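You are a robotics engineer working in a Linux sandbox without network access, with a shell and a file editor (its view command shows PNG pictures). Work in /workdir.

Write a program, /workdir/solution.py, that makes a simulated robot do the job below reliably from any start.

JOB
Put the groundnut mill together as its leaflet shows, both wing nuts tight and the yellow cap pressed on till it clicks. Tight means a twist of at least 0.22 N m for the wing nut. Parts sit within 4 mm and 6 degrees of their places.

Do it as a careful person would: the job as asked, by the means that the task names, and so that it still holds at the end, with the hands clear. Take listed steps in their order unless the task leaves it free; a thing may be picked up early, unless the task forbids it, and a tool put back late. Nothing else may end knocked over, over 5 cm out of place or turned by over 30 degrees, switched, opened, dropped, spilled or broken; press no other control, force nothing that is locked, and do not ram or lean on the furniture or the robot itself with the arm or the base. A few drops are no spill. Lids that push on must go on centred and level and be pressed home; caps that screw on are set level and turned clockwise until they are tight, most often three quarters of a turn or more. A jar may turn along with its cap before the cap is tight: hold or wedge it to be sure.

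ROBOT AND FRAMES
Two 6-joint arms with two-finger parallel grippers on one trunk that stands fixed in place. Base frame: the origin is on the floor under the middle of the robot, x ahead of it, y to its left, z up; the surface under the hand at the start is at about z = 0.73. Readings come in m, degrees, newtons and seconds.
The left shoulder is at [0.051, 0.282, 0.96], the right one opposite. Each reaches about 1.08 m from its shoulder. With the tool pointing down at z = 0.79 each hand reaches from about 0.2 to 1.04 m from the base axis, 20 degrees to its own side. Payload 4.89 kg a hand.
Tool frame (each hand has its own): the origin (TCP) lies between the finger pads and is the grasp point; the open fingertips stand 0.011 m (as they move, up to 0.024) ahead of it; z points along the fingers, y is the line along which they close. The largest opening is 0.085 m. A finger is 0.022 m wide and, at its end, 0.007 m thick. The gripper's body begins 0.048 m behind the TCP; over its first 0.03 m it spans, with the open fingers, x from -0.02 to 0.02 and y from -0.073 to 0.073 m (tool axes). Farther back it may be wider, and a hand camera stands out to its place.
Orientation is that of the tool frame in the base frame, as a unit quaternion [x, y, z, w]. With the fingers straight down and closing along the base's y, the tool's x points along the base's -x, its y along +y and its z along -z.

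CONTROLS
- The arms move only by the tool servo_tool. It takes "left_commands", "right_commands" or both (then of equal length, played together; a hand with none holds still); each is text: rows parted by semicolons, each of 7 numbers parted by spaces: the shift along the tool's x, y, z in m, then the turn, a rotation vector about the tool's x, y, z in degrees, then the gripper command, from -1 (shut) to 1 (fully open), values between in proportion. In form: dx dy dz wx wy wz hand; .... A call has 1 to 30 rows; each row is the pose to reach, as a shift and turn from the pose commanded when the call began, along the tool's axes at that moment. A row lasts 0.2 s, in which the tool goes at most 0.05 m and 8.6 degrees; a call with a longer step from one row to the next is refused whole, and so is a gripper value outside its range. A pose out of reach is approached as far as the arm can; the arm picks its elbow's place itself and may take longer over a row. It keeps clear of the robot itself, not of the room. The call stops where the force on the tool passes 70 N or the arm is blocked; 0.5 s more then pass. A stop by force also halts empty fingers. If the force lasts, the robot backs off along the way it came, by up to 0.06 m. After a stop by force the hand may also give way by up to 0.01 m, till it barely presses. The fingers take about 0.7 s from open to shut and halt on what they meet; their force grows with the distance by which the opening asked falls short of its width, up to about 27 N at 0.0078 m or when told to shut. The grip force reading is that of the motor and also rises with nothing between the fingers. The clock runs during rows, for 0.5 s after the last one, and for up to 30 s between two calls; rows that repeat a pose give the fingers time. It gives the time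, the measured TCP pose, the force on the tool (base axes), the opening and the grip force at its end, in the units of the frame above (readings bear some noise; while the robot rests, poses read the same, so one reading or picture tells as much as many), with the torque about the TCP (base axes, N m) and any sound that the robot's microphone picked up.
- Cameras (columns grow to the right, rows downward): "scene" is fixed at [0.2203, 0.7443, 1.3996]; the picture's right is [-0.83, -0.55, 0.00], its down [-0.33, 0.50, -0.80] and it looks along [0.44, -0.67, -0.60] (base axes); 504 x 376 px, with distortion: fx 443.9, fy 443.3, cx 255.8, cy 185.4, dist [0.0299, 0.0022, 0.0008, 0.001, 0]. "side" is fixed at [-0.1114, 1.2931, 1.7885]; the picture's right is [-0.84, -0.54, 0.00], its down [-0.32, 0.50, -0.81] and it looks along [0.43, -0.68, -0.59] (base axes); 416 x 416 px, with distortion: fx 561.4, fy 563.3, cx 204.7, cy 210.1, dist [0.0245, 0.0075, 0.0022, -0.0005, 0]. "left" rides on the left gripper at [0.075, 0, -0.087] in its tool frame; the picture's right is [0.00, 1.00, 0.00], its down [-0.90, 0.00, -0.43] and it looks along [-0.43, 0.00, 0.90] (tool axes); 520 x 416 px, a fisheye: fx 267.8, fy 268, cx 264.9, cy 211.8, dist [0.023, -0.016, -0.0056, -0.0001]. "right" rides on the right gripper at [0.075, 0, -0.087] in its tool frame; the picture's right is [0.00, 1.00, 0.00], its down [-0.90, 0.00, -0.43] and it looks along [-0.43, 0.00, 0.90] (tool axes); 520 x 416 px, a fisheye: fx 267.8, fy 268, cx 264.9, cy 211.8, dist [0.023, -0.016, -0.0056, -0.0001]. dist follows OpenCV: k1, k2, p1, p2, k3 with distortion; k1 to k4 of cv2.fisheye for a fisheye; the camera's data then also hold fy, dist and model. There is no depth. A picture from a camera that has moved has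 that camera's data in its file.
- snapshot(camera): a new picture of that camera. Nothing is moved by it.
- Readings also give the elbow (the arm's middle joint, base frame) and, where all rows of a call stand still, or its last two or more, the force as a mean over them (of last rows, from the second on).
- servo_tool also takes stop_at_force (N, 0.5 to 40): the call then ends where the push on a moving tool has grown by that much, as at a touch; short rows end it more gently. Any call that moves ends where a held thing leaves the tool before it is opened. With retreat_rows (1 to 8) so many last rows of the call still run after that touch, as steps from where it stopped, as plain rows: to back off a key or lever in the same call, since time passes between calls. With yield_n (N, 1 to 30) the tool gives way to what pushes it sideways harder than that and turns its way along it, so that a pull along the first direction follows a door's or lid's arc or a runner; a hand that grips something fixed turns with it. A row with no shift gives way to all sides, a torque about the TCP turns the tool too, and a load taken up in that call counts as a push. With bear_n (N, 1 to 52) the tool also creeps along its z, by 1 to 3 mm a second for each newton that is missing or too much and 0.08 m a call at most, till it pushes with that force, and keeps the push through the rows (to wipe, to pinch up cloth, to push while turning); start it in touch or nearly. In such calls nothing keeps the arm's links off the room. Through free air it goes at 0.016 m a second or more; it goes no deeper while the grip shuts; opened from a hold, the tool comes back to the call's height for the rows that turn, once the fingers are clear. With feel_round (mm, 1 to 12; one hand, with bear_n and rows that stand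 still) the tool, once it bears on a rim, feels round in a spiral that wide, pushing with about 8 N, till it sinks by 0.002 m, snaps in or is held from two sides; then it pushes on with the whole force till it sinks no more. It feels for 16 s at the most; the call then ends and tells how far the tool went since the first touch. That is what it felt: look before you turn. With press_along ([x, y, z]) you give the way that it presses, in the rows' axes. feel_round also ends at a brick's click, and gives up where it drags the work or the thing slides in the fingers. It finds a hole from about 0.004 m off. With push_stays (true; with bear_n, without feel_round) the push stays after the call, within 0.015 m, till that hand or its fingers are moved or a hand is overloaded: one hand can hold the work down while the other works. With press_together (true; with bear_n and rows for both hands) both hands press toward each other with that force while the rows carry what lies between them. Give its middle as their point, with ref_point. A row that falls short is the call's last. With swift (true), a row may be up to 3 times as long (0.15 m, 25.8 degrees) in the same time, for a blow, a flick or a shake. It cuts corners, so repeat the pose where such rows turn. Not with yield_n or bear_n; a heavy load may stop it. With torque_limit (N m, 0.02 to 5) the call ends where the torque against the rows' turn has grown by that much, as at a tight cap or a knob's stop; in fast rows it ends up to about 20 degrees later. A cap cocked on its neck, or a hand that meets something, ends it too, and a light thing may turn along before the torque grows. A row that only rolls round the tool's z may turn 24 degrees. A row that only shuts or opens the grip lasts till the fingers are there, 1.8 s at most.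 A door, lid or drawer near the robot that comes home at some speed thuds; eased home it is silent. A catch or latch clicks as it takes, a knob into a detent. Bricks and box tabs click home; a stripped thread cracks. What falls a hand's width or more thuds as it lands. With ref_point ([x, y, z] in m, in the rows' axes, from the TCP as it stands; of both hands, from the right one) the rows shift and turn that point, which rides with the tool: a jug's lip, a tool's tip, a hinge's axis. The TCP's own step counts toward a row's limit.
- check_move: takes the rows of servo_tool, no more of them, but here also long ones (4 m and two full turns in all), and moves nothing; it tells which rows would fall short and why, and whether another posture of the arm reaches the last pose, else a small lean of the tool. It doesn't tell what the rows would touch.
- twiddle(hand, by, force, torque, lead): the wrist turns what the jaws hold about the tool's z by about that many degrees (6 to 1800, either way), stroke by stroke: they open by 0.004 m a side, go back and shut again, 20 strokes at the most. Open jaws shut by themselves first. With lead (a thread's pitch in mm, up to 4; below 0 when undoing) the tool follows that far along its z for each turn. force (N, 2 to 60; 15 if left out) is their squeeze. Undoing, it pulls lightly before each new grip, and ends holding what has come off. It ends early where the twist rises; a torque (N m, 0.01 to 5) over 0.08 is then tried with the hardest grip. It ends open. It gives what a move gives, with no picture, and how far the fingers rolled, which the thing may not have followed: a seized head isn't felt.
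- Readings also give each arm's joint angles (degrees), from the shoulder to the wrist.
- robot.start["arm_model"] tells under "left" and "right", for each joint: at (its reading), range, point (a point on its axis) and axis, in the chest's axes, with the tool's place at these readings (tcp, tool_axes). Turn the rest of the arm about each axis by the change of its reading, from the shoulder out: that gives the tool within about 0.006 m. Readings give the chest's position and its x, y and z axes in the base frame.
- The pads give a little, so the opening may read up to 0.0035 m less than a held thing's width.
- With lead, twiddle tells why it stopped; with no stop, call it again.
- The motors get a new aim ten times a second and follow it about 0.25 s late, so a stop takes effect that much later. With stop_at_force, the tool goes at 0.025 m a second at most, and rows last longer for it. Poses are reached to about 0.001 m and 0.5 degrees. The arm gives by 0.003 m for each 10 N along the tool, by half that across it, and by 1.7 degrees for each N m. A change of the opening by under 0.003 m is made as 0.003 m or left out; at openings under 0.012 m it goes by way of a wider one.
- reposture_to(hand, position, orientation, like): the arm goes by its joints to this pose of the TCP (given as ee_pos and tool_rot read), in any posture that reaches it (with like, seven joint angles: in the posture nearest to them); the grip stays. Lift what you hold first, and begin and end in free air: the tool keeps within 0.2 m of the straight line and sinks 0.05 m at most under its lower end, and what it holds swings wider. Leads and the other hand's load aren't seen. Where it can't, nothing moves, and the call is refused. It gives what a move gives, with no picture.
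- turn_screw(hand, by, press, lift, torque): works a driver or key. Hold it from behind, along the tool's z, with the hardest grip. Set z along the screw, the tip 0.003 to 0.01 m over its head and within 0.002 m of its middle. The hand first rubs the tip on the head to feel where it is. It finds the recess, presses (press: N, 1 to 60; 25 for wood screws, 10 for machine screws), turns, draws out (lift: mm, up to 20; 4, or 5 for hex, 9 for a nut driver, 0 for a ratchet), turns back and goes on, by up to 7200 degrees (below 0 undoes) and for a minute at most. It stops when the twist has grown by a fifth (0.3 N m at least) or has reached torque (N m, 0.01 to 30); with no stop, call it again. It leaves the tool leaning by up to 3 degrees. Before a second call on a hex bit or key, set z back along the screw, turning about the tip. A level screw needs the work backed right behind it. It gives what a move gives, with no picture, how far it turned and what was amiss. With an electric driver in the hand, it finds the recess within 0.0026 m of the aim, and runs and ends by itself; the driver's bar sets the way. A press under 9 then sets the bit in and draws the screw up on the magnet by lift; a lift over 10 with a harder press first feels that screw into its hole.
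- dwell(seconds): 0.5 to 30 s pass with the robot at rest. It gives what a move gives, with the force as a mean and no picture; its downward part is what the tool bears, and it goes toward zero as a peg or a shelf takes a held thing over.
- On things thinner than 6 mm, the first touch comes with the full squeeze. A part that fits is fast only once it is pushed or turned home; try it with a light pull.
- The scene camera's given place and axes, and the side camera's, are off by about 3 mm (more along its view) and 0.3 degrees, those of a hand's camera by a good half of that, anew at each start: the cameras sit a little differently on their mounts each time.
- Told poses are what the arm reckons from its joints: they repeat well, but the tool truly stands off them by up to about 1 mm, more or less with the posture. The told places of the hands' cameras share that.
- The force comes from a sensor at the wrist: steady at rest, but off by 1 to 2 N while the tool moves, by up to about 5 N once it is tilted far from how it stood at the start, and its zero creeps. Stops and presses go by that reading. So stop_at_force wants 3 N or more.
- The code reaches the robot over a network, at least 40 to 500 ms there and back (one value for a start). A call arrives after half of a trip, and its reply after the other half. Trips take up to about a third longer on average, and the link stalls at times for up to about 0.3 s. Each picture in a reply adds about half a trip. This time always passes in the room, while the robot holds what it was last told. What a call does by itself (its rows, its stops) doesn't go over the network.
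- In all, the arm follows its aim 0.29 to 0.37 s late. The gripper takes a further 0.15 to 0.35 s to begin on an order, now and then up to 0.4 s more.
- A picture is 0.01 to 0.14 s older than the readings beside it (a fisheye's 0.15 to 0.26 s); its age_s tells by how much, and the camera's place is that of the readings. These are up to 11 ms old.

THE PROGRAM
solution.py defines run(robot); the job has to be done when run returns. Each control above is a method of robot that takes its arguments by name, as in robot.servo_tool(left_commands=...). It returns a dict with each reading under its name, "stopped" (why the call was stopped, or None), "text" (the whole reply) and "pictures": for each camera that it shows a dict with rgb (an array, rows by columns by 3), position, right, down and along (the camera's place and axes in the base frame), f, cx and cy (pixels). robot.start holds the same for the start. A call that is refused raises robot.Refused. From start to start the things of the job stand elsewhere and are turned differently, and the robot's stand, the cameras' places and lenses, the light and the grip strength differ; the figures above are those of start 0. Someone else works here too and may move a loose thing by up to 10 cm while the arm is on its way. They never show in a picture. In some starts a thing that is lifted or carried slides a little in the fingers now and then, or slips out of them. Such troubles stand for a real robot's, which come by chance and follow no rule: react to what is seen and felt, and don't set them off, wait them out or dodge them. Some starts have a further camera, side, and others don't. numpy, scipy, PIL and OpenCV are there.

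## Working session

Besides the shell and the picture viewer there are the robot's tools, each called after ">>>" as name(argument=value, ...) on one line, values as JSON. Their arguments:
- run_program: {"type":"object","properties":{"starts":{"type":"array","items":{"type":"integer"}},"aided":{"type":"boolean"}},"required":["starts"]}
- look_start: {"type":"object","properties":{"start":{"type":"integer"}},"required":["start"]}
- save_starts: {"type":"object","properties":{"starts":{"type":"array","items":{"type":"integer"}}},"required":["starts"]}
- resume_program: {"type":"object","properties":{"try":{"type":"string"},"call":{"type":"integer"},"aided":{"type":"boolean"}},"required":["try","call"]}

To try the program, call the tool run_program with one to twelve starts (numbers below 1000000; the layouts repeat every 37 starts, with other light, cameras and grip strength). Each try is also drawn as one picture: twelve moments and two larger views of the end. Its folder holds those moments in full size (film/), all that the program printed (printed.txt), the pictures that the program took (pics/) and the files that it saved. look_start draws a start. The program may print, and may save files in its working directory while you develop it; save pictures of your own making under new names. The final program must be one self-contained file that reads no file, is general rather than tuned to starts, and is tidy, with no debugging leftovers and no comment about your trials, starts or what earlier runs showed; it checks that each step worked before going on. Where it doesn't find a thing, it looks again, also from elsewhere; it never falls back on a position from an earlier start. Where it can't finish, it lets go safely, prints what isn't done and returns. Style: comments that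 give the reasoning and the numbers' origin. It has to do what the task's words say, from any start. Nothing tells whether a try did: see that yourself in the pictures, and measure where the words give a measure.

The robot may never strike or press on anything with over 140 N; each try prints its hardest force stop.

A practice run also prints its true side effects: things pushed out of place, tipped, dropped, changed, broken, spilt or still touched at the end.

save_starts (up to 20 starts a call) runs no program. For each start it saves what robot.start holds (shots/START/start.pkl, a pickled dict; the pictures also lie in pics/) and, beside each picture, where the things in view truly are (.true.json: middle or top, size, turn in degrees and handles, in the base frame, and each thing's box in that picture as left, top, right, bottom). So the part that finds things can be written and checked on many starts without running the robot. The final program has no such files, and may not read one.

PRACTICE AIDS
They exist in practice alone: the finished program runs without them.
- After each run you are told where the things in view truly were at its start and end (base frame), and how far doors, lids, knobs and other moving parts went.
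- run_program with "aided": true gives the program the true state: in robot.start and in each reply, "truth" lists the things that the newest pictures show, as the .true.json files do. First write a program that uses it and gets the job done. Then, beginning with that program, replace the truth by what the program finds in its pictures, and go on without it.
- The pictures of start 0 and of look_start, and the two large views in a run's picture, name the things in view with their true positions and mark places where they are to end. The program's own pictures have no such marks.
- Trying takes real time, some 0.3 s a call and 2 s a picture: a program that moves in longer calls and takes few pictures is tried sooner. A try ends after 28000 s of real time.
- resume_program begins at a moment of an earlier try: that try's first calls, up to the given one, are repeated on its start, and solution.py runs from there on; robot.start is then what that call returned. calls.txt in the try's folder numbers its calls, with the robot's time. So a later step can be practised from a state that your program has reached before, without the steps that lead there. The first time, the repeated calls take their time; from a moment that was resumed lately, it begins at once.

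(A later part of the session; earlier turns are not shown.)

```bash
cd /workdir; sed -n 1,330p src/i_job.py
```

```text
# ----------------------------------------------------------------------------------------- the job

# Where the hands look over the table from: x, y, yaw and pitch. At this height they clear all that stands on it.
STATIONS = {'left': [(0.64, 0.50, 0, 0), (0.78, 0.48, 0, 15), (0.72, 0.38, 80, 0), (0.76, 0.20, 0, 15), (0.72, 0.14, -80, 0),
                     (0.62, 0.18, 0, 0)],
            'right': [(0.64, -0.12, 0, 0), (0.78, -0.15, 0, 15), (0.72, 0.0, 80, 0), (0.70, -0.13, -80, 0)]}
STATION_HEIGHT = 1.05
LARGEST_FIRST = [PLATE, BRIDGE, HOPPER, PAN, BURR, CRANK, WORM, SPINDLE, BUSH, CAP, NUT, SPACER]
BARS, ON_HEXAGON = (PLATE, BRIDGE), (BURR, WORM, CRANK)
PITCH = 0.0013  # of the posts' thread
WINGS_FREE = 0.048  # an opening at which the fingers pass round a wing nut
CAP_HOME = 0.2318  # the cap's top over the table, once it has clicked
TIGHT_NUT = 0.34  # N m; the task asks for 0.22, and the wrist's reading is good to about 0.04


class Job:
    def __init__(self, robot):
        self.arms = [Arm(robot, 'left'), Arm(robot, 'right')]
        self.done = 0  # how many of the seats are finished
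        self.mill, self.loose, self.holder = [], [], []  # the mill begins with its base
        self.surfaces = np.empty((0, 3))  # of all other things
        self.area = None  # where the parts lay at first, which is certain to be table
        self.first_look = [], []  # the views and the parts of the first survey
        self.fallen, self.mirages, self.hemmed_in = set(), [], []
        self.active = self.studied_by = self.taken_from = None
        self.seat_in_doubt = False
        self.surveys = self.setbacks = 0
        self.random = np.random.default_rng(0)

    @property
    def parts(self):
        return self.mill + self.loose + self.holder

    @property
    def seat(self):
        return SEATS[self.done]

    def mounted(self, kind):
        return next(p for p in self.mill if p.kind is kind)

    def relief(self, *without, also=()):
        return Relief(self.surfaces, *[p.skin for p in self.parts if p not in without], *also)

    def future_mill(self, until=len(SEATS)):
        return [apply(self.mill[0].pose @ shift(seat.x, 0, seat.z), seat.kind.skin) for seat in SEATS[self.done:until]]

    def park(self, arm):
        pose = shift(0.45, 0.5 * arm.side, 1.08) @ DOWN
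        if length((arm.pose - pose)[:3, 3]) > 0.01:
            arm.travel(pose, self.relief())

    def use(self, arm):
        """Only one arm works at a time; the other waits out of its way."""
        if arm is not self.active:
            self.park(next(other for other in self.arms if other is not arm))
            self.active = arm

    def arm_for(self, point):
        """The working arm, unless the other one reaches the point better."""
        return max(self.arms, key=lambda arm: min(arm.spare(shift(*point) @ DOWN), 0.02) + 0.005 * (arm is self.active))

    # Seeing

    def survey(self):
        """Finds the mill, the loose parts and everything else on the table; each time from other places."""
        views, relief = [], self.relief()
        offset = self.random.uniform(-0.03, 0.03, 2) * (self.surveys > 0)
        for arm in sorted(self.arms, key=lambda a: a is not self.active):
            self.use(arm)
            for x, y, yaw, pitch in STATIONS[arm.name]:
                pose = shift(*offset + (x, y), STATION_HEIGHT) @ turn(UP, yaw) @ turn(Y, -pitch) @ DOWN
                arm.travel(pose, relief)
                views.append(arm.look())
                arm.follow([shift(x=0.04) @ pose], BRISK)
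                views.append(arm.look())
            if not self.surveys:
                calibrate([view for view in views if view.arm is arm])
        self.surveys += 1
        note('survey', views=views)  #dbg
        surfaces, views = map_surfaces(views), views[::2]
        self.find_mill(views, surfaces)
        self.find_loose(views, surfaces)
        # The parts' models are more exact than the stereo points on them, which scatter by some millimetres.
        near_parts = Relief(*[p.skin for p in self.parts], *self.future_mill()).height(surfaces, ROOMY)
        surfaces = surfaces[(near_parts < TABLE + 0.001) | (surfaces[:, 2] > near_parts + 0.03)]
        self.surfaces = np.vstack([surfaces + 0.004 * way for way in (X, -X, Y, -Y)])
        if self.area is None and len(self.loose) > len(SEATS) / 2:
            self.area = Delaunay([p.middle[:2] for p in self.parts])
            self.first_look = views, [Part(p.kind, p.pose) for p in self.parts]
        if self.area is None:
            raise Retry('the parts are not to be seen')
        self.hemmed_in = list(filter(self.will_be_hemmed_in, neighbours(self.mill[0], self.loose)))
        self.studied_by = None
        note('found', job=self)  #dbg

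    def find_mill(self, views, surfaces):
        if self.mill and self.refit_mill(best_views(self.mill[0], views, 4), 0.003):
            return
        found = find_parts([BASE], views, [], surfaces)
        if not found:
            raise Retry('the base is not to be seen')
        if not self.mill:
            self.mill = found
        else:
            self.move_mill(min((found[0].pose @ turn(UP, a) for a in (0, 180)), key=lambda T: angle_between(T, self.mill[0].pose)))

    def find_loose(self, views, surfaces):
        wanted = sorted((seat.kind for seat in SEATS[len(self.mill) - 1:]), key=LARGEST_FIRST.index)
        views = [view.past(self.mill[1:]) for view in views]
        self.loose = find_parts(wanted, views, self.mill + self.holder, surfaces, self.fallen, self.loose, self.doubt)
        for spindle in self.loose:
            if spindle.kind is SPINDLE and is_upright(spindle):
                tries = [Part(HOLDER, shift(*spindle.pose[:2, 3], TABLE) @ turn(UP, yaw)) for yaw in range(0, 90, 10)]
                near = best_views(tries[0], views, 4)
                self.holder = [max(tries, key=lambda holder: fit(holder, near, (0, 0, 0, 0, 0, 4), neighbours(holder, self.loose)))]

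    def doubt(self, part):
        """What speaks against a match: that a close look has refuted it, or that some other thing of its colour always stood there."""
        views, parts = self.first_look
        refuted = sum(m.kind is part.kind and length(m.middle - part.middle) < 0.01 for m in self.mirages)
        return 0.1 * refuted + 0.6 * max(0, colour_share(part, best_views(part, views, 4), neighbours(part, parts, 0.15)) - 0.25)

    def refute(self, part):
        self.loose.remove(part)
        self.mirages.append(part)
        return Retry(f'the {part.kind.name} is not where it was')

    def will_be_hemmed_in(self, part):
        """Whether there will be no good grip on a part when its turn comes, because the mill has grown in the way."""
        its_turn = max(k for k, seat in enumerate(SEATS) if seat.kind is part.kind)
        relief = self.relief(*self.loose, also=self.future_mill(its_turn))
        return part.kind is not SPINDLE and not any(grip.cost < 5 for grip in find_grips(self.arms, part, relief, rough=True))

    def move_mill(self, base_pose):
        move = base_pose @ inverse(self.mill[0].pose)
        for part in self.mill:
            part.pose = move @ part.pose

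    def refit_mill(self, views, play):
        base = Part(BASE, self.mill[0].pose)
        support = fit(base, views, (play, play, 0, 0, 0, 400 * play), self.mill[1:])
        note('mill', part=base, views=views, support=support, before=self.mill[0].pose)  #dbg
        if support > SEEN:
            self.move_mill(base.pose)
        return support > SEEN

    def refit(self, part, views, play, frame=None):
        """Fits a known part anew, and returns whether the views show it. A hexagon that may be far off is tried at three turns."""
        yaws = (0, 20, -20) if part.kind.period == 60 and play[5] > 1 else (0,)
        support, seen = best_fit([Part(part.kind, part.pose @ turn(UP, a)) for a in yaws], views, play, neighbours(part, self.parts), frame)
        note('refit', part=seen, views=views, support=support, before=part.pose)  #dbg
        if not is_shown(seen, views, support):
            return False
        part.pose = seen.pose
        return True

    def look_round(self, arm, point):
        """Two views from opposite sides of a point, so that what the camera's mount is off by cancels out."""
        self.use(arm)
        way, relief = np.copysign(1, arm.posture(arm.pose)[2]), self.relief()
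        pose = arm.drawn_in(point, 85 * way)
        swept = np.vstack([apply(pose @ turn(UP, a), hand_points(OPEN)[::5]) for a in range(0, 360, 20)])
        arm.travel(arm.drawn_in(pose[:3, 3] + max(0, relief.lift(swept, ROOMY) + 0.012) * UP, 85 * way), relief)
        views = [arm.look()]
        arm.roll(180 * way)
        return views + [arm.look()]

    def study_mill(self, arm):
        """Measures the mill with the arm that is to work on it: each arm has its own small errors."""
        top = max(p.skin[:, 2].max() for p in self.mill)
        views = self.look_round(arm, np.r_[self.mill[0].pose[:2, 3], top + 0.045])
        self.studied_by = None
        if not self.refit_mill(views, 0.002):
            raise Retry('the base is not where it was')
        # The bush and the spindle have play; the later of the two guides what comes next.
        for guide in [p for p in self.mill if p.kind in (BUSH, SPINDLE)][-1:]:
            self.refit(guide, views, (0.0007, 0.0007, 0, 0, 0, guide.kind.period / 60))
        self.studied_by = arm
        return views

    def study_toppled(self, part):
        """A toppled part may lean at any angle, which far views do not tell."""
        views = self.look_round(self.arm_for(part.middle + 0.1 * UP), part.middle + 0.07 * UP)
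        others, frame = neighbours(part, self.parts), rest_frame(part)
        tries = [Part(part.kind, frame @ turn(Y, a) @ inverse(frame) @ part.pose) for a in (0, 15, -15)]
        support, seen = best_fit(tries, views, rest_play(part, 0.003), others, frame)
        note('toppled', part=seen, views=views, support=support, before=part.pose)  #dbg
        if not is_shown(seen, views, support):
            raise self.refute(part)
        part.pose, part.studied = raised(seen.pose, max(0, TABLE - seen.skin[:, 2].min())), True

    def check_load(self, arm, view):
        """Measures how the part is held. It can slide along the pads, swing between them and spin about its own axis."""
        held, kind = arm.held, arm.load.kind
        frame = shift(*apply(arm.pose, (fingertip(arm.opening) - 0.005) * UP))
        across, along = arm.pose[:3, 1], held.pose[:3, 2]
        frame[:3, :3] = np.column_stack([unit(np.cross(across, along)), across, np.cross(unit(np.cross(across, along)), across)])
        play = np.array((0.001, 0.0003, 0.001, 1.5 if kind is HOPPER else 0.15, 1.0, 0.7 * (kind.period > 0 and kind is not SPINDLE)))
        slid = Part(kind, held.pose)
        support, wide_support = fit(held, [view], play, self.mill, frame, wide=False), fit(slid, [view], 3.5 * play, self.mill, frame)
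        note('load', part=slid if wide_support > support + 0.08 else held, views=[view], support=support, before=arm.held.pose, arm=arm, why='%.2f' % wide_support)  #dbg
        # A wide search gains up to 0.07 by chance.
        if wide_support > support + 0.08:
            support, held = wide_support, slid
        if not is_shown(held, [view], support):
            raise Retry(f'the {kind.name} has shifted in the fingers')
        arm.load.pose = inverse(arm.pose) @ held.pose

    def check_base(self, view, held):
        """Makes sure that the mill has not been moved meanwhile; the load may hide most of it."""
        base = Part(BASE, self.mill[0].pose)
        support = fit(base, [view], (0.001, 0.001, 0, 0, 0, 0.3), [*self.mill[1:], held])
        note('target', part=base, views=[view], support=support, before=self.mill[0].pose)  #dbg
        if support < 0.7 * SEEN or length(base.middle - self.mill[0].middle) > 0.003:
            raise Retry('the base is not where it was')

    def find_on_mill(self, views, near):
        """The part that the views show in the present seat or caught above it, or None.

        Without a pose to start near, each of its turns is tried.
        """
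        seat = self.seat
        pose, others = self.seat_pose(seat, near), self.mill[:self.done + 1]
        yaws = range(0, seat.kind.period, 20) if near is None and seat.kind in (NUT, CRANK) else (0,)

        def best(rises, tilt):
            tries = [Part(seat.kind, raised(pose, rise) @ turn(UP, yaw)) for yaw in yaws for rise in rises]
            play = 0.0007, 0.0007, 0.0015, tilt, tilt, 6 * (seat.kind.period > 0)
            support, part = max(((fit(p, views, play, others, p.pose), p) for p in tries), key=lambda f: f[0])
            note('seated', part=part, views=views, support=support, before=pose, colour=float(colour_share(part, views)))  #dbg
            return support * is_shown(part, views, support), part

        support, part = best((0, -THREAD / 2, -THREAD) if near is None and seat.kind is NUT else (0,), 0)
        if support < 0.42:
            caught = best([*np.subtract(seat.entries, seat.z), *np.arange(0.008, seat.entries[0] - seat.z, 0.008)], 3)
            if caught[0] > max(support, SEEN) + 0.1:
                support, part = caught
        return part if support else None

    def check_seat(self, arm, near=None):
        """Returns whether the present seat's part is on the mill. If it is caught above its seat it counts as loose."""
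        part = self.find_on_mill(self.study_mill(arm), near)
        del self.mill[self.done + 1:]
        self.seat_in_doubt = False
        if part is None:
            return False
        if part.pose[2, 3] > TABLE + self.seat.z + 0.004:
            self.loose.append(part)
        else:
            rise = part.pose[2, 3] - TABLE - self.seat.z if part.kind is NUT else 0
            self.mill.append(Part(part.kind, raised(self.seat_pose(self.seat, part.pose), rise)))
        return True

    # Handling

    def grips(self, part, rough=False):
        """Grips on a part. The working arm is preferred; after setbacks chance has a say, so that they do not repeat."""
        if any(burdens(other, part) for other in neighbours(part, self.loose, 0.15)):
            return []
        return [grip._replace(cost=grip.cost + 0.7 * (grip.arm is not self.active) + self.setbacks * self.random.random() / 2)
                for grip in find_grips(self.arms, part, self.relief(part), rough)]

    def take(self, part, planner, for_mill=False):
        """Plans, looks at the part from just over the grip, plans again if it lies otherwise, and takes it.

        Returns the plan, or None if there is none.
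        """
        if not is_standing(part) and not part.studied:
            self.study_toppled(part)
        for _ in range(6):
            plan = planner(part)
            if plan is None:
                return None
            grip, arm = plan.grip, plan.grip.arm
            note('plan', plan=plan, part=part)  #dbg
            if for_mill and self.studied_by is not arm:
                self.study_mill(arm)
                continue
            self.use(arm)
            arm.travel(raised(grip.pose, grip.hover), self.relief(), grip.opening)
            before, middle = part.pose, part.middle
            if not self.refit(part, [arm.look()], (0.002, 0.002, 0, 0, 0, rest_play(part, 0.002)[5]), rest_frame(part)):
                raise self.refute(part)
            # The spindle's flats are hard to see, but the fingers turn it to them by themselves.
            if length(part.middle - middle) < 0.003 and angle_between(part.pose, before) < (22 if part.kind is SPINDLE else 3.5):
                break
        else:
            raise Retry(f'the {part.kind.name} cannot be made out')
        if part.kind is SPINDLE and is_upright(part):
            part.pose = shift(*part.middle - middle) @ before
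        pose = part.pose @ inverse(before) @ grip.pose
        self.close_on(arm, pose, part.kind, grip.width)
        self.loose.remove(part)
        if part.skin[:, 2].min() < TABLE + 2 * BOARD:
            self.taken_from = pose @ grip.held.pose
        arm.load = Part(part.kind, inverse(arm.pose) @ pose @ grip.held.pose)
        arm.load.pose[1, 3] = grip.held.pose[1, 3]  # the fingers centre it between them
        return plan

    def close_on(self, arm, pose, kind, width):
        """From over the pose down to it, and shuts the fingers."""
        opening = arm.asked
        arm.settle(raised(pose, arm.pose[2, 3] - pose[2, 3]))
        if arm.follow([pose], SLOW, stop_at_force=5) and arm.pose[2, 3] > pose[2, 3] + 0.003:
            raise Retry(f'the fingers came down on something at the {kind.name}')
        arm.set_fingers(0.0)
        if abs(arm.opening - width) > 0.004 or arm.opening < 0.0015:
            arm.set_fingers(opening)
            raise Retry(f'the fingers did not get the {kind.name}')

    def let_go(self, arm, opening=None):
        """Opens the fingers and lifts them clear. Returns the part, at the pose at which it was let go."""
        part, arm.load = arm.held, None
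        arm.set_fingers(opening or min(round(arm.opening + 0.014, 3), OPEN))
        arm.lift(0.025)
        return part

    def put_down(self, arm, goal, **guard):
        arm.travel(raised(goal, 0.02) @ inverse(arm.load.pose), self.relief(), **guard)
        arm.touch(0.035)
        part = self.let_go(arm)
        if lean(part.pose) > 12:
            self.fallen.add(part.kind)
        else:
            part.pose = shift(*goal[:3, 3]) @ turn(UP, heading(goal[:3, 0]))
        self.loose.append(part)
        return part
```

```bash
cd /workdir; sed -n 331,640p src/i_job.py
```

```text
    def put_back(self, arm):
        """Returns the load to where it was taken from, by touch; if it hangs on something, it is left there."""
        try:
            self.put_down(arm, self.taken_from, stop_at_force=12)
        except Retry:
            self.seat_in_doubt = True
            if arm.load:
                self.fallen.add(arm.load.kind)
                arm.touch(arm.foot + 0.01, SLOW)
                self.let_go(arm)
            raise

    def stage(self, part, keep_free=()):
        """Moves a part to a free spot within easy reach, upright. Returns whether it could."""
        def planner(part):
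            reserved = self.relief(part, also=[*keep_free, *self.future_mill()])
            return plan_staging(self.grips(part, rough=True), part, self.relief(part), reserved, self.area)

        plan = self.take(part, planner)
        if plan and lean(self.put_down(plan.grip.arm, plan.goal).pose) > 0.1:
            self.survey()
        return plan is not None

    def make_room(self, part):
        """Moves the neighbour that keeps the hands from a part."""
        def blame(other):
            frees = bool(find_grips(self.arms, part, self.relief(part, other), rough=True))
            return not burdens(other, part), not frees, part.distance(other.skin).min()

        for other in sorted(neighbours(part, self.loose, 0.18), key=blame):
            if other.kind is not SPINDLE and self.stage(other, [part.skin + 0.05 * way for way in (X, -X, Y, -Y)]):
                return
        raise Retry(f'there is no way to take the {part.kind.name}')

    # Assembling

    def seat_pose(self, seat, near=None):
        """The seat's pose; with near, at that one of its turns which is nearest to that pose."""
        pose = self.mill[0].pose @ shift(seat.x, 0, seat.z)
        if seat.kind in (SPINDLE, *ON_HEXAGON, CAP):
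            guide = self.mounted(BUSH if seat.kind is SPINDLE else SPINDLE).pose
            pose[:2, 3] = guide[:2, 3]
            if seat.kind is not SPINDLE:
                pose = pose @ turn(UP, wrap(yaw_of(guide) - yaw_of(pose), 60))
        if near is None:
            return pose
        off = yaw_of(near) - yaw_of(pose)
        period = 60 if seat.kind is CRANK else 0 if seat.kind is NUT else seat.kind.period
        return pose @ turn(UP, off - wrap(off, period) if period else off)

    def seating_plan(self, part, seat):
        # The crank goes on along the bridge, as the leaflet shows it.
        step = 180 if seat.kind is CRANK else 15 if seat.kind is NUT else seat.kind.period or 15
        goals = [self.seat_pose(seat) @ turn(UP, yaw) for yaw in range(0, 360, step)]
        return plan_seating(self.grips(part), seat, goals, self.relief(part))

    def is_on_both_posts(self, arm):
        """The eyes' chamfers guide a bar from 2 mm off. An eye that is farther off stays on its post's tip
        and swings the bar between the pads, with too little force to feel; but the camera sees it."""
        if arm.foot > POST_TOP - 0.005:
            arm.touch(arm.foot - POST_TOP + 0.007, force=9)
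        self.check_load(arm, arm.look())
        return arm.foot < POST_TOP - 0.004 and lean(arm.held.pose) < 2.5

    def lower(self, arm, seat, goal, rise):
        """Lowers the held part by touch, and returns whether it got well past all its entries."""
        end, low_enough = seat.z + (rise if rise > 0.0015 else -0.004), seat.z + rise + 0.003
        through, is_bar = max(low_enough, seat.entries[-1] - 0.02), seat.kind in BARS
        # Each leg begins by making up for what the last one strayed.
        for z in [*[entry + 0.004 for entry in seat.entries[1:]], POST_TOP - 0.007 if is_bar else end]:
            if arm.bring([raised(goal, z - seat.z)], CREEP, stop_at_force=4):
                break
        if is_bar and not self.is_on_both_posts(arm):
            return False
        twists = [15, -30, 45] if seat.kind in ON_HEXAGON else [] if is_bar else [0]
        for _ in range(8):
            note('lowered', foot=arm.foot, through=low_enough, arm=arm)  #dbg
            start = arm.foot
            if start < low_enough:
                return True
            if start > through and not is_bar:
                arm.press(8, 3, feel_round=4)
            if arm.foot > end + 0.001:
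                arm.touch(arm.foot - end, force=4 if arm.foot > through and not is_bar else 8)
            if arm.foot > start - 0.003:
                if not twists or arm.foot < through:
                    break
                arm.lift(0.003)
                self.turn_load(arm, twists.pop(0))
                arm.touch(arm.foot - end)
        note('lowered', foot=arm.foot, through=through, arm=arm)  #dbg
        return arm.foot < through

    def turn_load(self, arm, degrees):
        """Turns the held part about its own axis."""
        arm.bring([arm.held.pose @ turn(UP, a) for a in np.linspace(0, degrees, 2 + int(abs(degrees) / 5))[1:]], STEADY)

    def insert(self, seat, plan):
        arm, above = plan.grip.arm, seat.entries[0] + 0.008 - seat.z
        arm.travel(raised(self.seat_pose(seat, plan.goal), above) @ inverse(arm.load.pose), self.relief())
        self.seat_in_doubt = True
        for attempt, yaw in enumerate((0, 0, 1, -1)):
            view = arm.look()
            self.check_load(arm, view)
            self.check_base(view, arm.held)
            aside = self.random.uniform(-0.0007, 0.0007, 2) * (attempt > 1)
            goal = self.seat_pose(seat, plan.goal) @ shift(*aside) @ turn(UP, yaw)
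            arm.settle(raised(goal, above) @ inverse(arm.load.pose))
            if self.lower(arm, seat, goal, plan.rise):
                return
            # An eye that is cocked on a post comes free if the bar is first levelled about its other end.
            level = arm.foot - seat.z + POSTS[1] * np.sin(np.radians(lean(arm.held.pose)))
            if arm.bring([raised(goal, min(level, above)), raised(goal, above)], CREEP, stop_at_force=12):
                break
        raise Retry(f'the {seat.kind.name} does not go in')

    def fill(self, seat):
        """One move toward filling the seat: puts its part in, or brings that where it can be taken from."""
        def urgency(part):
            others = [p for p in self.loose if p.kind is not part.kind]
            return (part.pose[2, 3] < TABLE + seat.z + 0.004 or length(part.middle[:2] - self.seat_pose(seat)[:2, 3]) > 0.02,
                    not any(burdens(part, p) for p in neighbours(part, others, 0.15)),
                    min([1, *[p.distance(part.skin).min() for p in others]]))

        candidates = sorted((p for p in self.loose if p.kind is seat.kind), key=urgency)
        if not candidates:
            self.fallen.add(seat.kind)
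            self.seat_in_doubt = True
            raise Retry(f'the {seat.kind.name} is not to be seen')
        for part in candidates:
            plan = self.take(part, lambda p: self.seating_plan(p, seat), for_mill=True)
            if plan:
                break
        else:
            if not any(self.stage(part) for part in candidates):
                self.make_room(candidates[0])
            return
        arm = plan.grip.arm
        self.insert(seat, plan)
        if seat.kind is CRANK:
            # The spindle follows the crank with 8 degrees of play each way, and the cap will centre the two.
            for beyond in (7, -7, 0):
                self.turn_load(arm, beyond + wrap(yaw_of(self.mill[0].pose) - yaw_of(arm.held.pose), 180))
        part = self.let_go(arm, plan.grip.opening)
        if seat.kind in ON_HEXAGON:
            spindle = self.mounted(SPINDLE)
            spindle.pose = spindle.pose @ turn(UP, wrap(yaw_of(part.pose) - yaw_of(spindle.pose), 60))
        self.mill.append(Part(seat.kind, self.seat_pose(seat, part.pose)))
        if not self.check_seat(arm, part.pose):
            self.fallen.add(seat.kind)
            raise Retry(f'the {seat.kind.name} is not in its seat')

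    def tighten(self, nut):
        """Runs a wing nut down in half turns, then tightens it in small steps against the wrist's reading.

        At the edge of its reach the hand leans by a few degrees; the pads then rock on the nut like a universal joint.
        """
        hold, seated = HOLDS[NUT], TABLE + self.seat.z - THREAD
        arm = self.arm_for(nut.middle + 0.04 * UP)
        if arm is not self.studied_by:
            self.study_mill(arm)
        poses = [raised(nut.pose, 0.015) @ grip_pose((0, 0, hold.height), yaw, 0, hold.width) for yaw in hold.yaws]
        over = arm.leaned(max(poses, key=lambda p: (arm.posture(p)[2] < 160, arm.posture(p)[2])), fingertip(hold.width) - 0.003)
        if over is None:
            raise Retry('the wing nut is out of reach')
        arm.travel(over, self.relief(), round(hold.width + 2 * hold.gap, 3))
        self.seat_in_doubt = True
        self.close_on(arm, raised(over, 0.012 * np.sin(np.radians(lean(over))) - 0.015), NUT, hold.width)
        turned, zero, lowest = 0.0, arm.twist, arm.pose[2, 3] + seated - nut.pose[2, 3] + 0.0005

        def regrip():
            """Half a turn back the wings stand as before."""
            arm.set_fingers(WINGS_FREE)
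            arm.roll(-180, sink=arm.pose[2, 3] - lowest if turned > 500 else 0.0)
            arm.set_fingers(0.0)
            if abs(arm.opening - hold.width) > 0.004:
                arm.set_fingers(WINGS_FREE)
                raise Retry('the fingers lost the wing nut')

        # It is pressed lightly until the thread has caught, and turned more slowly toward the end.
        while turned < 3600:
            before = arm.posture(arm.pose)[2]
            if before < -15:
                regrip()
                continue
            stroke, pressing = min(180, before + 160), {'bear_n': 4} if turned < 500 else {}
            stopped = arm.roll(stroke, 22 if turned < 1500 else 9, PITCH * stroke / 360, torque_limit=0.12, **pressing)
            turned += before - arm.posture(arm.pose)[2]
            note('stroke', arm=arm, turned=turned, zero=zero)  #dbg
            if stopped and abs(arm.twist - zero) > 0.08:
                break
        for _ in range(60):
            if abs(arm.twist - zero) > TIGHT_NUT:
                break
            if arm.posture(arm.pose)[2] < -MOST_ROLL + 4:
                regrip()
            arm.roll(3)
        tight = abs(arm.twist - zero) > TIGHT_NUT
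        note('tight', arm=arm, zero=float(arm.twist - zero), turned=turned)  #dbg
        arm.set_fingers(WINGS_FREE)
        arm.lift(0.03)
        if not tight:
            raise Retry('the wing nut does not get tight')
        if not self.check_seat(arm) or self.mill[-1].pose[2, 3] > seated + 0.004:
            self.seat_in_doubt = True
            raise Retry('the wing nut is not down on the bridge')

    def press_cap(self, cap):
        """Presses the cap home with the shut fingertips; its catch takes about 14 N."""
        arm = self.active
        tips = cap.pose[:3, 3] + (CAP.height + 0.008) * UP
        over = arm.aimed(tips + fingertip(0) * UP, np.copysign(90, arm.posture(arm.pose)[2]))
        if arm.spare(over) < 0:
            # A leaning hand presses with its nearer finger, whose middle lies 5 mm off its own.
            over = arm.leaned(shift(*0.005 * arm.posture(over)[0]) @ over, fingertip(0))
        if over is None:
            raise Retry('the cap is out of reach')
        arm.travel(over, self.relief(), 0.0)
        arm.touch(0.018)
        for force in (24, 34):
            arm.press(force, 10)
            top = apply(arm.pose, fingertip(0) * UP)[2] - TABLE
            note('pressed', arm=arm, clicked=arm.snapped, top=top)  #dbg
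            if arm.snapped:
                break
        arm.lift(0.04)
        if not arm.snapped and abs(top - CAP_HOME) > 0.0015:
            self.seat_in_doubt = True
            raise Retry('the cap has not clicked')

    def advance(self):
        if len(self.mill) > self.done + 1:
            if self.seat.kind is NUT:
                self.tighten(self.mill[-1])
            elif self.seat.kind is CAP:
                self.press_cap(self.mill[-1])
            self.done += 1
            self.setbacks = 0
        # Once the pan has left its place there is room for what has to come out from behind the mill.
        elif self.done < 2 or not any(self.stage(part) for part in self.hemmed_in if part in self.loose):
            for arm in self.arms:
                arm.snapped = False
            self.fill(self.seat)

    def recover(self):
        """Frees the hands, and has a new look at the seat or at everything."""
        for arm in self.arms:
            if arm.load:
                self.put_back(arm)
        if self.seat_in_doubt:
            arm = self.arm_for(self.seat_pose(self.seat)[:3, 3] + 0.05 * UP)
            try:
                if self.check_seat(arm):
                    return
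            except Retry:
                self.survey()
                self.check_seat(arm)
                return
        self.survey()

    def run(self):
        step = self.survey
        step = resumed(self, step)  #dbg
        for _ in range(100):
            try:
                checkpoint(self, step)  #dbg
                step()
                if self.done == len(SEATS):
                    return
                step = self.advance
            except Retry as trouble:
                print(f'Trying again: {trouble}.')
                note('retry', why=str(trouble))  #dbg
                if isinstance(trouble, Slipped):
                    self.fallen.add(trouble.kind)
                self.setbacks += 1
                if self.setbacks > 7:
                    raise GiveUp(trouble)
                step = self.recover
        raise GiveUp('it takes too many moves')

    def finish(self):
        """Puts down what a hand still holds, and takes both hands out of the way."""
        for arm in sorted(self.arms, key=lambda a: a is not self.active):
            with contextlib.suppress(Retry):
                if arm.load:
                    self.put_back(arm)
            with contextlib.suppress(Retry):
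                self.park(arm)


def run(robot):
    job = Job(robot)
    try:
        job.run()
        print('The mill is together.')
    except GiveUp as why:
        print(f'Not done, because {why}. Still to mount:', ', '.join(seat.kind.name for seat in SEATS[job.done:]))
    job.finish()
```

```bash
cd /workdir; cat src/y_debug.py p_drop.py dev.py summ.py lg.py t_a.py tools_edit.py
```

```text
# ---- development only
import pickle, time, traceback
np.set_printoptions(precision=4, suppress=True, linewidth=250)
LOG = open('log.txt', 'w')
DBG = dict(t=0.0, n=0, truth=[], records=[], calls=0)
NAMES = {'base': 'mill base', 'pan': 'paste pan', 'bush': 'spindle bush', 'spindle': 'mill spindle', 'burr': 'grinding burr', 'worm': 'feed worm',
         'spacer': 'post spacer', 'plate': 'grinding plate', 'hopper': 'mill hopper', 'bridge': 'mill bridge', 'wing nut': 'wing nut',
         'crank': 'mill crank', 'cap': 'spindle cap'}


def log(*a):
    print('%6.1f' % DBG['t'], *a, file=LOG, flush=True)


def note_call(arm, steps, options, reply):
    DBG['t'] = reply['time_s']; DBG['calls'] += 1
    extra = [l[:150] for l in reply['text'].split('\n') if not l.startswith(('left_', 'right_', 'chest', 'time_s', 'left joints', 'right joints', 'stops so far'))]
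    extra = ['F' if 'as much as was asked' in e else e for e in extra]
    log('   .', DBG['calls'] + DBG['n'], arm.name[0], len(steps), arm.pose[:3, 3], 'roll %.1f tilt %.1f' % (arm.posture(arm.pose)[2], 180 - lean(arm.pose)), 'w %.4f' % arm.opening,
        'F', reply[arm.name + '_force'], 'tw %.2f' % arm.twist, list(options), extra or '')


def note_view(arm, reply):
    view = View(reply['pictures'][arm.name], arm)
    DBG['n'] += 1
    view.id, view.truth = DBG['n'], reply.get('truth') or []
    pic = dict(reply['pictures'][arm.name]); pic['rgb'] = cv2.imencode('.png', pic['rgb'])[1]
    pickle.dump(dict(pic=pic, arm=arm.name, pose=arm.pose, opening=arm.opening, mount=arm.mount, truth=view.truth), open('v%03d.pkl' % view.id, 'wb'))
    return view


def versus(part, views):
    c = [t for v in views for t in v.truth if t['name'] == NAMES.get(part.kind.name)]
    if not c:
        return ''
    t = min(c, key=lambda t: length(part.middle - t['centre']))
    yaw = ' yaw %.1f' % wrap(heading(part.pose[:3, 0]) - t['yaw'], part.kind.period) if part.kind.period else ''
    return 'ERR %s%s tilt %s/%.1f' % (((part.middle - t['centre']) * 1000).round(1), yaw, t['tilt'], lean(part.pose))


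def note(tag, **k):
    part, views, msg = k.get('part'), k.get('views', []), ''
    if part is not None:
        msg += '%s %s' % (part.kind.name, part.middle)
    if 'support' in k:
        msg += ' sup %.2f' % k['support']
    if 'before' in k:
        d = part.middle - Part(part.kind, k['before']).middle
        if 'arm' in k:
            d = d @ k['arm'].pose[:3, :3]
        R = part.pose[:3, :3] @ k['before'][:3, :3].T
        msg += ' moved %s rot %s' % ((d * 1000).round(1), (Rotation.from_matrix(R).as_rotvec(degrees=True) @ (k['arm'].pose[:3, :3] if 'arm' in k else np.eye(3))).round(1))
    if part is not None and views:
        msg += ' ' + versus(part, views)
    if tag == 'plan':
        p = k['plan']; g = p.grip; T = p.goal @ inverse(g.held.pose)
        msg += ' %s cost %.1f/%.1f tilt %.0f->%.0f roll %.0f->%.0f rise %.3f goal %s' % (g.arm.name, g.cost, p.cost, 180 - lean(g.pose), 180 - lean(T), g.arm.posture(g.pose)[2], g.arm.posture(T)[2], p.rise, p.goal[:3, 3])
    if tag == 'survey':
        DBG['survey'] = views
    if tag == 'found':
        job = k['job']
        for p in job.parts:
            msg += '\n          %s %s lean %.0f %s' % (p.kind.name, p.middle, lean(p.pose), versus(p, DBG['survey']))
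        msg += '\n          hemmed ' + str([(p.kind.name, p.middle.round(3)) for p in job.hemmed_in])
        DBG['job'] = job
    for key in ('why', 'miss', 'colour', 'foot', 'through', 'turned', 'zero', 'clicked', 'top'):
        if key in k:
            msg += ' %s %s' % (key, round(k[key], 4) if isinstance(k[key], float) else k[key])
    log(tag.upper(), msg, [v.id for v in views][:4] or '', 'cpu %.0f' % time.process_time())
    job = DBG.get('job')
    DBG['records'].append(dict(tag=tag, t=DBG['t'], views=[v.id for v in views], part=part and (part.kind.name, part.pose), before=k.get('before'), support=k.get('support'), extra={a: b for a, b in k.items() if isinstance(b, (float, str, bool))},
                               mill=job and [(p.kind.name, p.pose) for p in job.mill], loose=job and [(p.kind.name, p.pose) for p in job.loose + job.holder],
                               surfaces=job.surfaces.astype(np.float32) if tag == 'found' else None))


RESUME = None
STATES = {}


def freeze(o):
    if isinstance(o, Kind): return ('#kind', o.name)
    if isinstance(o, Part): return ('#part', id(o), o.kind.name, o.pose.copy(), o.studied)
    if isinstance(o, Arm): return ('#arm', o.name)
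    if isinstance(o, (list, set)): return type(o)(freeze(x) for x in o)
    return copy.deepcopy(o) if isinstance(o, np.random.Generator) else o


def checkpoint(job, step):
    calls = DBG['calls'] + DBG['n']
    STATES[calls] = dict(job={k: freeze(v) if k != 'first_look' else ([], []) for k, v in vars(job).items()}, step=step.__name__, dbg={k: DBG[k] for k in ('t', 'n', 'calls')},
                         arms=[{k: freeze(v) for k, v in vars(a).items() if k != 'robot'} for a in job.arms])
    if step.__name__ == 'recover' or len(job.mill) <= job.done + 1 or job.seat.kind in (NUT, CAP):
        log('STEP', calls, step.__name__, job.done, job.seat.kind.name)


def resumed(job, step):
    return getattr(job, RESUME['step']) if RESUME else step


real_init = Job.__init__


def thawing_init(job, robot):
    if not RESUME:
        return real_init(job, robot)
    kinds = {k.name: k for k in globals().values() if isinstance(k, Kind)}
    arms, parts = {n: Arm.__new__(Arm) for n in ('left', 'right')}, {}

    def thaw(o):
        if isinstance(o, tuple) and o and isinstance(o[0], str):
            if o[0] == '#kind': return kinds[o[1]]
            if o[0] == '#arm': return arms[o[1]]
            p = parts.setdefault(o[1], Part(kinds[o[2]], o[3])); p.studied = o[4]
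            return p
        return type(o)(thaw(x) for x in o) if isinstance(o, (list, set)) else o
    for d in RESUME['arms']:
        vars(arms[d['name']]).update({k: thaw(v) for k, v in d.items()}, robot=robot)
    vars(job).update({k: thaw(v) for k, v in RESUME['job'].items()})
    DBG.update(RESUME['dbg'], job=job, survey=[])


Job.__init__ = thawing_init
real_run = run


def run(robot):
    try:
        real_run(robot)
    except BaseException:
        log(traceback.format_exc())
        print(traceback.format_exc()[-600:])
    pickle.dump(DBG['records'], open('records.pkl', 'wb'))
    pickle.dump(STATES, open('states.pkl', 'wb'))
    log('END')
INJ = dict(load=None, left=None, seats=set(), rng=None, p=0.3, kinds=None)
real_follow = Arm.follow


def follow_drop(arm, poses, pace, **options):
    job = DBG.get('job')
    if INJ['rng'] is None:
        INJ['rng'] = np.random.default_rng(int(abs(arm.pose[0, 3] * 1e4 + arm.pose[2, 3] * 1e8)) + SEED)
    if arm.load is not None and arm.load is not INJ['load']:
        INJ['load'], INJ['left'] = arm.load, None
        if job.done not in INJ['seats'] and arm.load.kind is job.seat.kind:
            INJ['seats'].add(job.done)
            if INJ['rng'].random() < CHANCE.get(arm.load.kind.name, 0.0):
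                INJ['left'] = INJ['rng'].uniform(0.04, 0.15)
    if arm.load is not None and INJ['left'] is not None and not options:
        rows = [row for a, b in itertools.pairwise([arm.pose, *poses]) for row in arm.line(a, b, pace)][:24]
        way = np.cumsum([length((b - a)[:3, 3]) for a, b in itertools.pairwise([arm.pose, *rows])])
        if way[-1] > INJ['left']:
            k = int(np.argmax(way > INJ['left']))
            rows = (rows + rows[-1:] * 3)[:k + 1]
            rows = rows + rows[-1:] * 3
            wide = min(OPEN, arm.opening + 0.02)
            steps = [inverse(arm.pose) @ r for r in rows]
            text = '; '.join(' '.join('%.5f' % v for v in (*T[:3, 3], *Rotation.from_matrix(T[:3, :3]).as_rotvec(degrees=True), -1 if i < k else 2 * wide / OPEN - 1)) for i, T in enumerate(steps))
            reply = arm.robot.servo_tool(**{arm.name + '_commands': text})
            arm.read(reply); note_call(arm, steps, {}, reply)
            log('INJECT', arm.load.kind.name, 'foot %.3f' % arm.foot)
            kind, arm.load, arm.asked, INJ['left'] = arm.load.kind, None, wide, None
            raise Slipped(kind)
        INJ['left'] -= way[-1]
    return real_follow(arm, poses, pace, **options)


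Arm.follow = follow_drop
SEED = 0
CHANCE = {'bush': .25, 'pan': .25, 'spindle': .3, 'burr': .15, 'worm': .3, 'spacer': .15, 'plate': .25, 'hopper': .3, 'bridge': .25, 'wing nut': .25, 'crank': .4, 'cap': .4}
import sys,pickle,glob,time,json
def source(upto='x'):
    return ''.join(open(f).read() for f in sorted(glob.glob('/workdir/src/*.py')) if f.split('/')[-1][0]<=upto)
def note(*a,**k): pass
exec(compile(source(),'solution','exec'))
from cam import save,tile,load
np.set_printoptions(precision=4,suppress=True,linewidth=200)
KINDS={'mill base':BASE,'paste pan':PAN,'spindle bush':BUSH,'mill spindle':SPINDLE,'grinding burr':BURR,'feed worm':WORM,'post spacer':SPACER,'grinding plate':PLATE,'mill hopper':HOPPER,'mill bridge':BRIDGE,'wing nut':NUT,'mill crank':CRANK,'spindle cap':CAP}
def true_pose(t):
    k=KINDS[t['name']]; mid=(k.low+k.high)/2
    T=shift(*t['centre'])@turn(UP,t['yaw'])
    if t['tilt']>5: return T@turn(Y,t['tilt'])@shift(*-mid)
    T=T@shift(*-mid); T[2,3]=t['foot_top_z'][0]
    return T
def all_truth(ds):
    out={}
    for d in ds:
        for t in d['truth'] or []:
            if t['name'] in KINDS: out[(t['name'],tuple(t['centre']))]=t
    return list(out.values())
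class FakeArm:
    def __init__(s,name):
        s.name=name; s.wood=np.array([165,125,108.]); s.opening=0.085; s.mount_error=np.eye(4)
        s.mount=np.eye(4); a=unit(np.array([-0.4305,0,0.9026])); s.mount[:3,:3]=np.c_[Y,np.cross(a,Y),a]; s.mount[:3,3]=[0.0751,0,-0.0877]
def survey_data(start,run='023'):
    ds=[load(f'{run}_start{start}/'[:-1]+'','s%02d'%k) if 0 else pickle.load(open(f'/workdir/runs/{run}_start{start}/s%02d.pkl'%k,'rb')) for k in range(16)]
    arms=[FakeArm('left'),FakeArm('right')]
    views=[]
    for k,d in enumerate(ds):
        a=arms[k//8]; a.pose=shift(*d['p']); a.pose[:3,:3]=Rotation.from_quat(d['q']).as_matrix(); views.append(View(d['pic'],a))
    return views,all_truth(ds),arms
STARTS=[1,2,3,5,6,8,15,16,18,25,29,36]
def draw(parts,view,focus=None,size=400,gamma=1,others=()):
    pts=[]
    for p in parts:
        e=Edges(p,[view],others); 
        if len(e.points): pts.append(view.project(e.points))
    if not pts: return np.zeros((size,size,3),np.uint8)
    uv=np.vstack(pts); c=(uv.min(0)+uv.max(0))/2; half=max((uv.max(0)-uv.min(0)).max()/2+6,12)
    s=size/(2*half); M=np.array([[s,0,size/2-s*c[0]],[0,s,size/2-s*c[1]]])
    im=cv2.warpAffine(view.rgb,M,(size,size),flags=cv2.INTER_CUBIC); im=(255*(im.clip(0,255)/255)**gamma).astype(np.uint8)
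    for u in uv@M[:,:2].T+M[:,2]: cv2.circle(im,tuple(np.round(u).astype(int)),1,(0,255,0),-1)
    return np.ascontiguousarray(im[::-1,::-1])
ARMS={}
def view_of(run,n,error=None):
    d=pickle.load(open(f'/workdir/runs/{run}/v%03d.pkl'%n,'rb')); pic=d['pic']; pic['rgb']=cv2.imdecode(pic['rgb'],1)
    a=ARMS.setdefault((run,d['arm']),FakeArm(d['arm'])); a.pose=d['pose']; a.opening=d['opening']
    if 'mount' in d and error!='keep': a.mount=d['mount']
    v=View(pic,a); v.truth=d['truth']; v.id=n; return v
def records(run): return pickle.load(open(f'/workdir/runs/{run}/records.pkl','rb'))
BYNAME={k.name:k for k in [*KINDS.values(),HOLDER]}
def parts_of(l): return [Part(BYNAME[n],T) for n,T in l or []]
NAMES={k.name:n for n,k in KINDS.items()}
def truth_of(part,views):
    c=[t for v in views for t in v.truth if t['name']==NAMES.get(part.kind.name)]
    return min(c,key=lambda t:length(part.middle-t['centre'])) if c else None
def calibrate_run(run):
    V=[view_of(run,n,'keep') for n in range(1,21)]
    for name in ('left','right'): calibrate([v for v in V if v.arm.name==name])
"""python3 summ.py RUN [v]: one short report for each start of a run"""
import sys,glob,re
for d in sorted(glob.glob(f'/workdir/runs/{sys.argv[1]}_*'),key=lambda d:int(d.split('start')[-1])):
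    try: L=open(d+'/log.txt').read().split('\n')
    except OSError: print(d,'no log'); continue
    ev=[]; feel=0; cur=''
    for l in L:
        w=l.split()
        if len(w)<2: continue
        if w[1]=='.':
            if 'feel_round' in l: feel+=1
            if 'heard: thud' in l: ev.append(f'thud@{w[0][:-2]}({cur})')
            continue
        if w[1]=='PLAN': cur=w[2]
        if w[1]=='RETRY': ev.append('\n    %s R: %s;'%(w[0][:-2],re.sub(r' +cpu.*','',l.split(' why ')[1])[:90]))
        if w[1]=='TIGHT': ev.append('nut(%s)'%re.sub(r' +cpu.*','',l.split('TIGHT')[1]).strip().replace('turned ','').replace('zero ',''))
        if 'Error' in l: ev.append('\n    '+l[:200])
    t=[l.split()[0] for l in L if l.split()[1:2]==['END']]
    print(d.split('start')[-1],'t',t,'feel',feel,open(d+'/printed.txt').read().strip().split('\n')[-1][:110],' '.join(ev))
"""python3 lg.py RUN START t0 t1 [notags|tag regex]"""
import sys,re
run,s,t0,t1=sys.argv[1],sys.argv[2],float(sys.argv[3]),float(sys.argv[4]); pat=sys.argv[5] if len(sys.argv)>5 else ''
keep=False
for l in open(f'/workdir/runs/{run}_start{s}/log.txt'):
    m=re.match(r' *(\d+\.\d) ',l)
    if m: keep=t0<=float(m.group(1))<=t1 and (re.search(pat,l) if pat else ' SETTLE' not in l)
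    if keep:
        l=re.sub(r' +cpu.*','',l.rstrip()).replace("'stop_at_force'",'S').replace("'bear_n', 'press_along', 'feel_round'",'feel').replace("'bear_n', 'press_along'",'press').replace('the left tool went since the first touch','went').replace('the right tool went since the first touch','went')
        l=re.sub(r'stopped in row \d+ \(\w+ hand\): ','',l); l=re.sub(r'; the commanded pose.*?\'','\'',l); l=l.replace(' []','').replace("it sank and bears again, or is held from two sides",'sank')
        print(re.sub(r' +',' ',l).replace('[ ','[').replace(' ]',']')[:230])
from dev import *
import sys
def show(run,ids,name='a',parts=None,n=3):
    ims=[]
    for i in ids:
        v=view_of(run,i); im=np.ascontiguousarray(v.rgb.clip(0,255).astype(np.uint8))
        for p in (parts or {}).get(i,[]):
            e=Edges(p,[v])
            for u in v.project(e.points)[::2]: cv2.circle(im,tuple(np.round(u).astype(int)),0,(0,255,0),-1)
        ims.append(im[::-1,::-1])
    return ims
def last_parts(run,ids):
    out={}
    for r in records(run):
        if r['part'] and r['tag'] in('toppled','refit','load','seated'):
            for i in r['views']: out[i]=[Part(BYNAME[r['part'][0]],r['part'][1])]
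    return out
if __name__=='__main__':
    ims=[]
    for a in sys.argv[1:]:
        run,ids=a.split(':'); ids=list(map(int,ids.split(',')))
        ims+=show(run,ids,parts=last_parts(run,ids))
    save('a',tile(ims,3))
def sub(p,*pairs):
    p='/workdir/src/'+p if '/' not in p else p
    s=open(p).read()
    for a,b in pairs:
        assert s.count(a)==1,(p,a,s.count(a))
        s=s.replace(a,b)
    open(p,'w').write(s)
```

```bash
cd /workdir; for d in runs/02[4-7]_*; do [ -f $d/log.txt ] && grep -h "slipped" $d/log.txt | grep RETRY | sed "s#^#$d #" | cut -c1-110; done; cat t_b.py | head -50
```

```text
runs/025_start0  808.0 RETRY  why the bridge slipped out of the fingers  cpu 30
runs/025_start36  753.6 RETRY  why the hopper slipped out of the fingers  cpu 26
runs/025_start4  521.1 RETRY  why the hopper slipped out of the fingers  cpu 25
runs/025_start4  844.9 RETRY  why the bridge slipped out of the fingers  cpu 40
runs/025_start4 1369.0 RETRY  why the wing nut slipped out of the fingers  cpu 57
runs/025_start4 1467.0 RETRY  why the wing nut slipped out of the fingers  cpu 63
runs/025_start8 1581.0 RETRY  why the plate slipped out of the fingers  cpu 136
runs/025_start8 3719.8 RETRY  why the plate slipped out of the fingers  cpu 315
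runs/027_start0  256.9 RETRY  why the burr slipped out of the fingers  cpu 21
runs/027_start0 1142.1 RETRY  why the wing nut slipped out of the fingers  cpu 58
runs/027_start15 1006.3 RETRY  why the wing nut slipped out of the fingers  cpu 44
runs/027_start4  886.3 RETRY  why the wing nut slipped out of the fingers  cpu 54
runs/027_start6  119.7 RETRY  why the bush slipped out of the fingers  cpu 17
from dev import *
import sys
# scores of real parts and of the best chance matches, with the clutter share from the first survey
for run in sys.argv[1:]:
    R=records(run); sv=[i for i,r in enumerate(R) if r['tag']=='survey']
    first=None
    for i in sv[:2]:
        V=[view_of(run,n) for n in R[i]['views']]; f=[r for r in R[i:] if r['tag']=='found'][0]
        surf=map_surfaces(V); V=V[::2]
        fl=[r for r in R[i:] if r['mill']][0]; mill=parts_of(fl['mill']); loose=[p for p in parts_of(fl['loose']) if p.kind is not HOLDER]
        if first is None: first=(V,mill+loose); continue
        kinds=sorted([p.kind for p in loose],key=LARGEST_FIRST.index)
        real=find_parts(kinds,V,mill,surf)
        print(run,'real',[(p.kind.name[:4],round(p.score[0],2),round(float(colour_share(p,best_views(p,first[0],4),first[1])),2)) for p in real])
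        out=[]
        for k in LARGEST_FIRST:
            for p in find_parts([k],V,mill+real,surf,fallen={k}):
                out.append((p.kind.name[:4],round(p.score[0],2),round(float(colour_share(p,best_views(p,first[0],4),first[1])),2),p.middle[:2].round(2).tolist(),int(lean(p.pose))))
        print('   fake',out)
```

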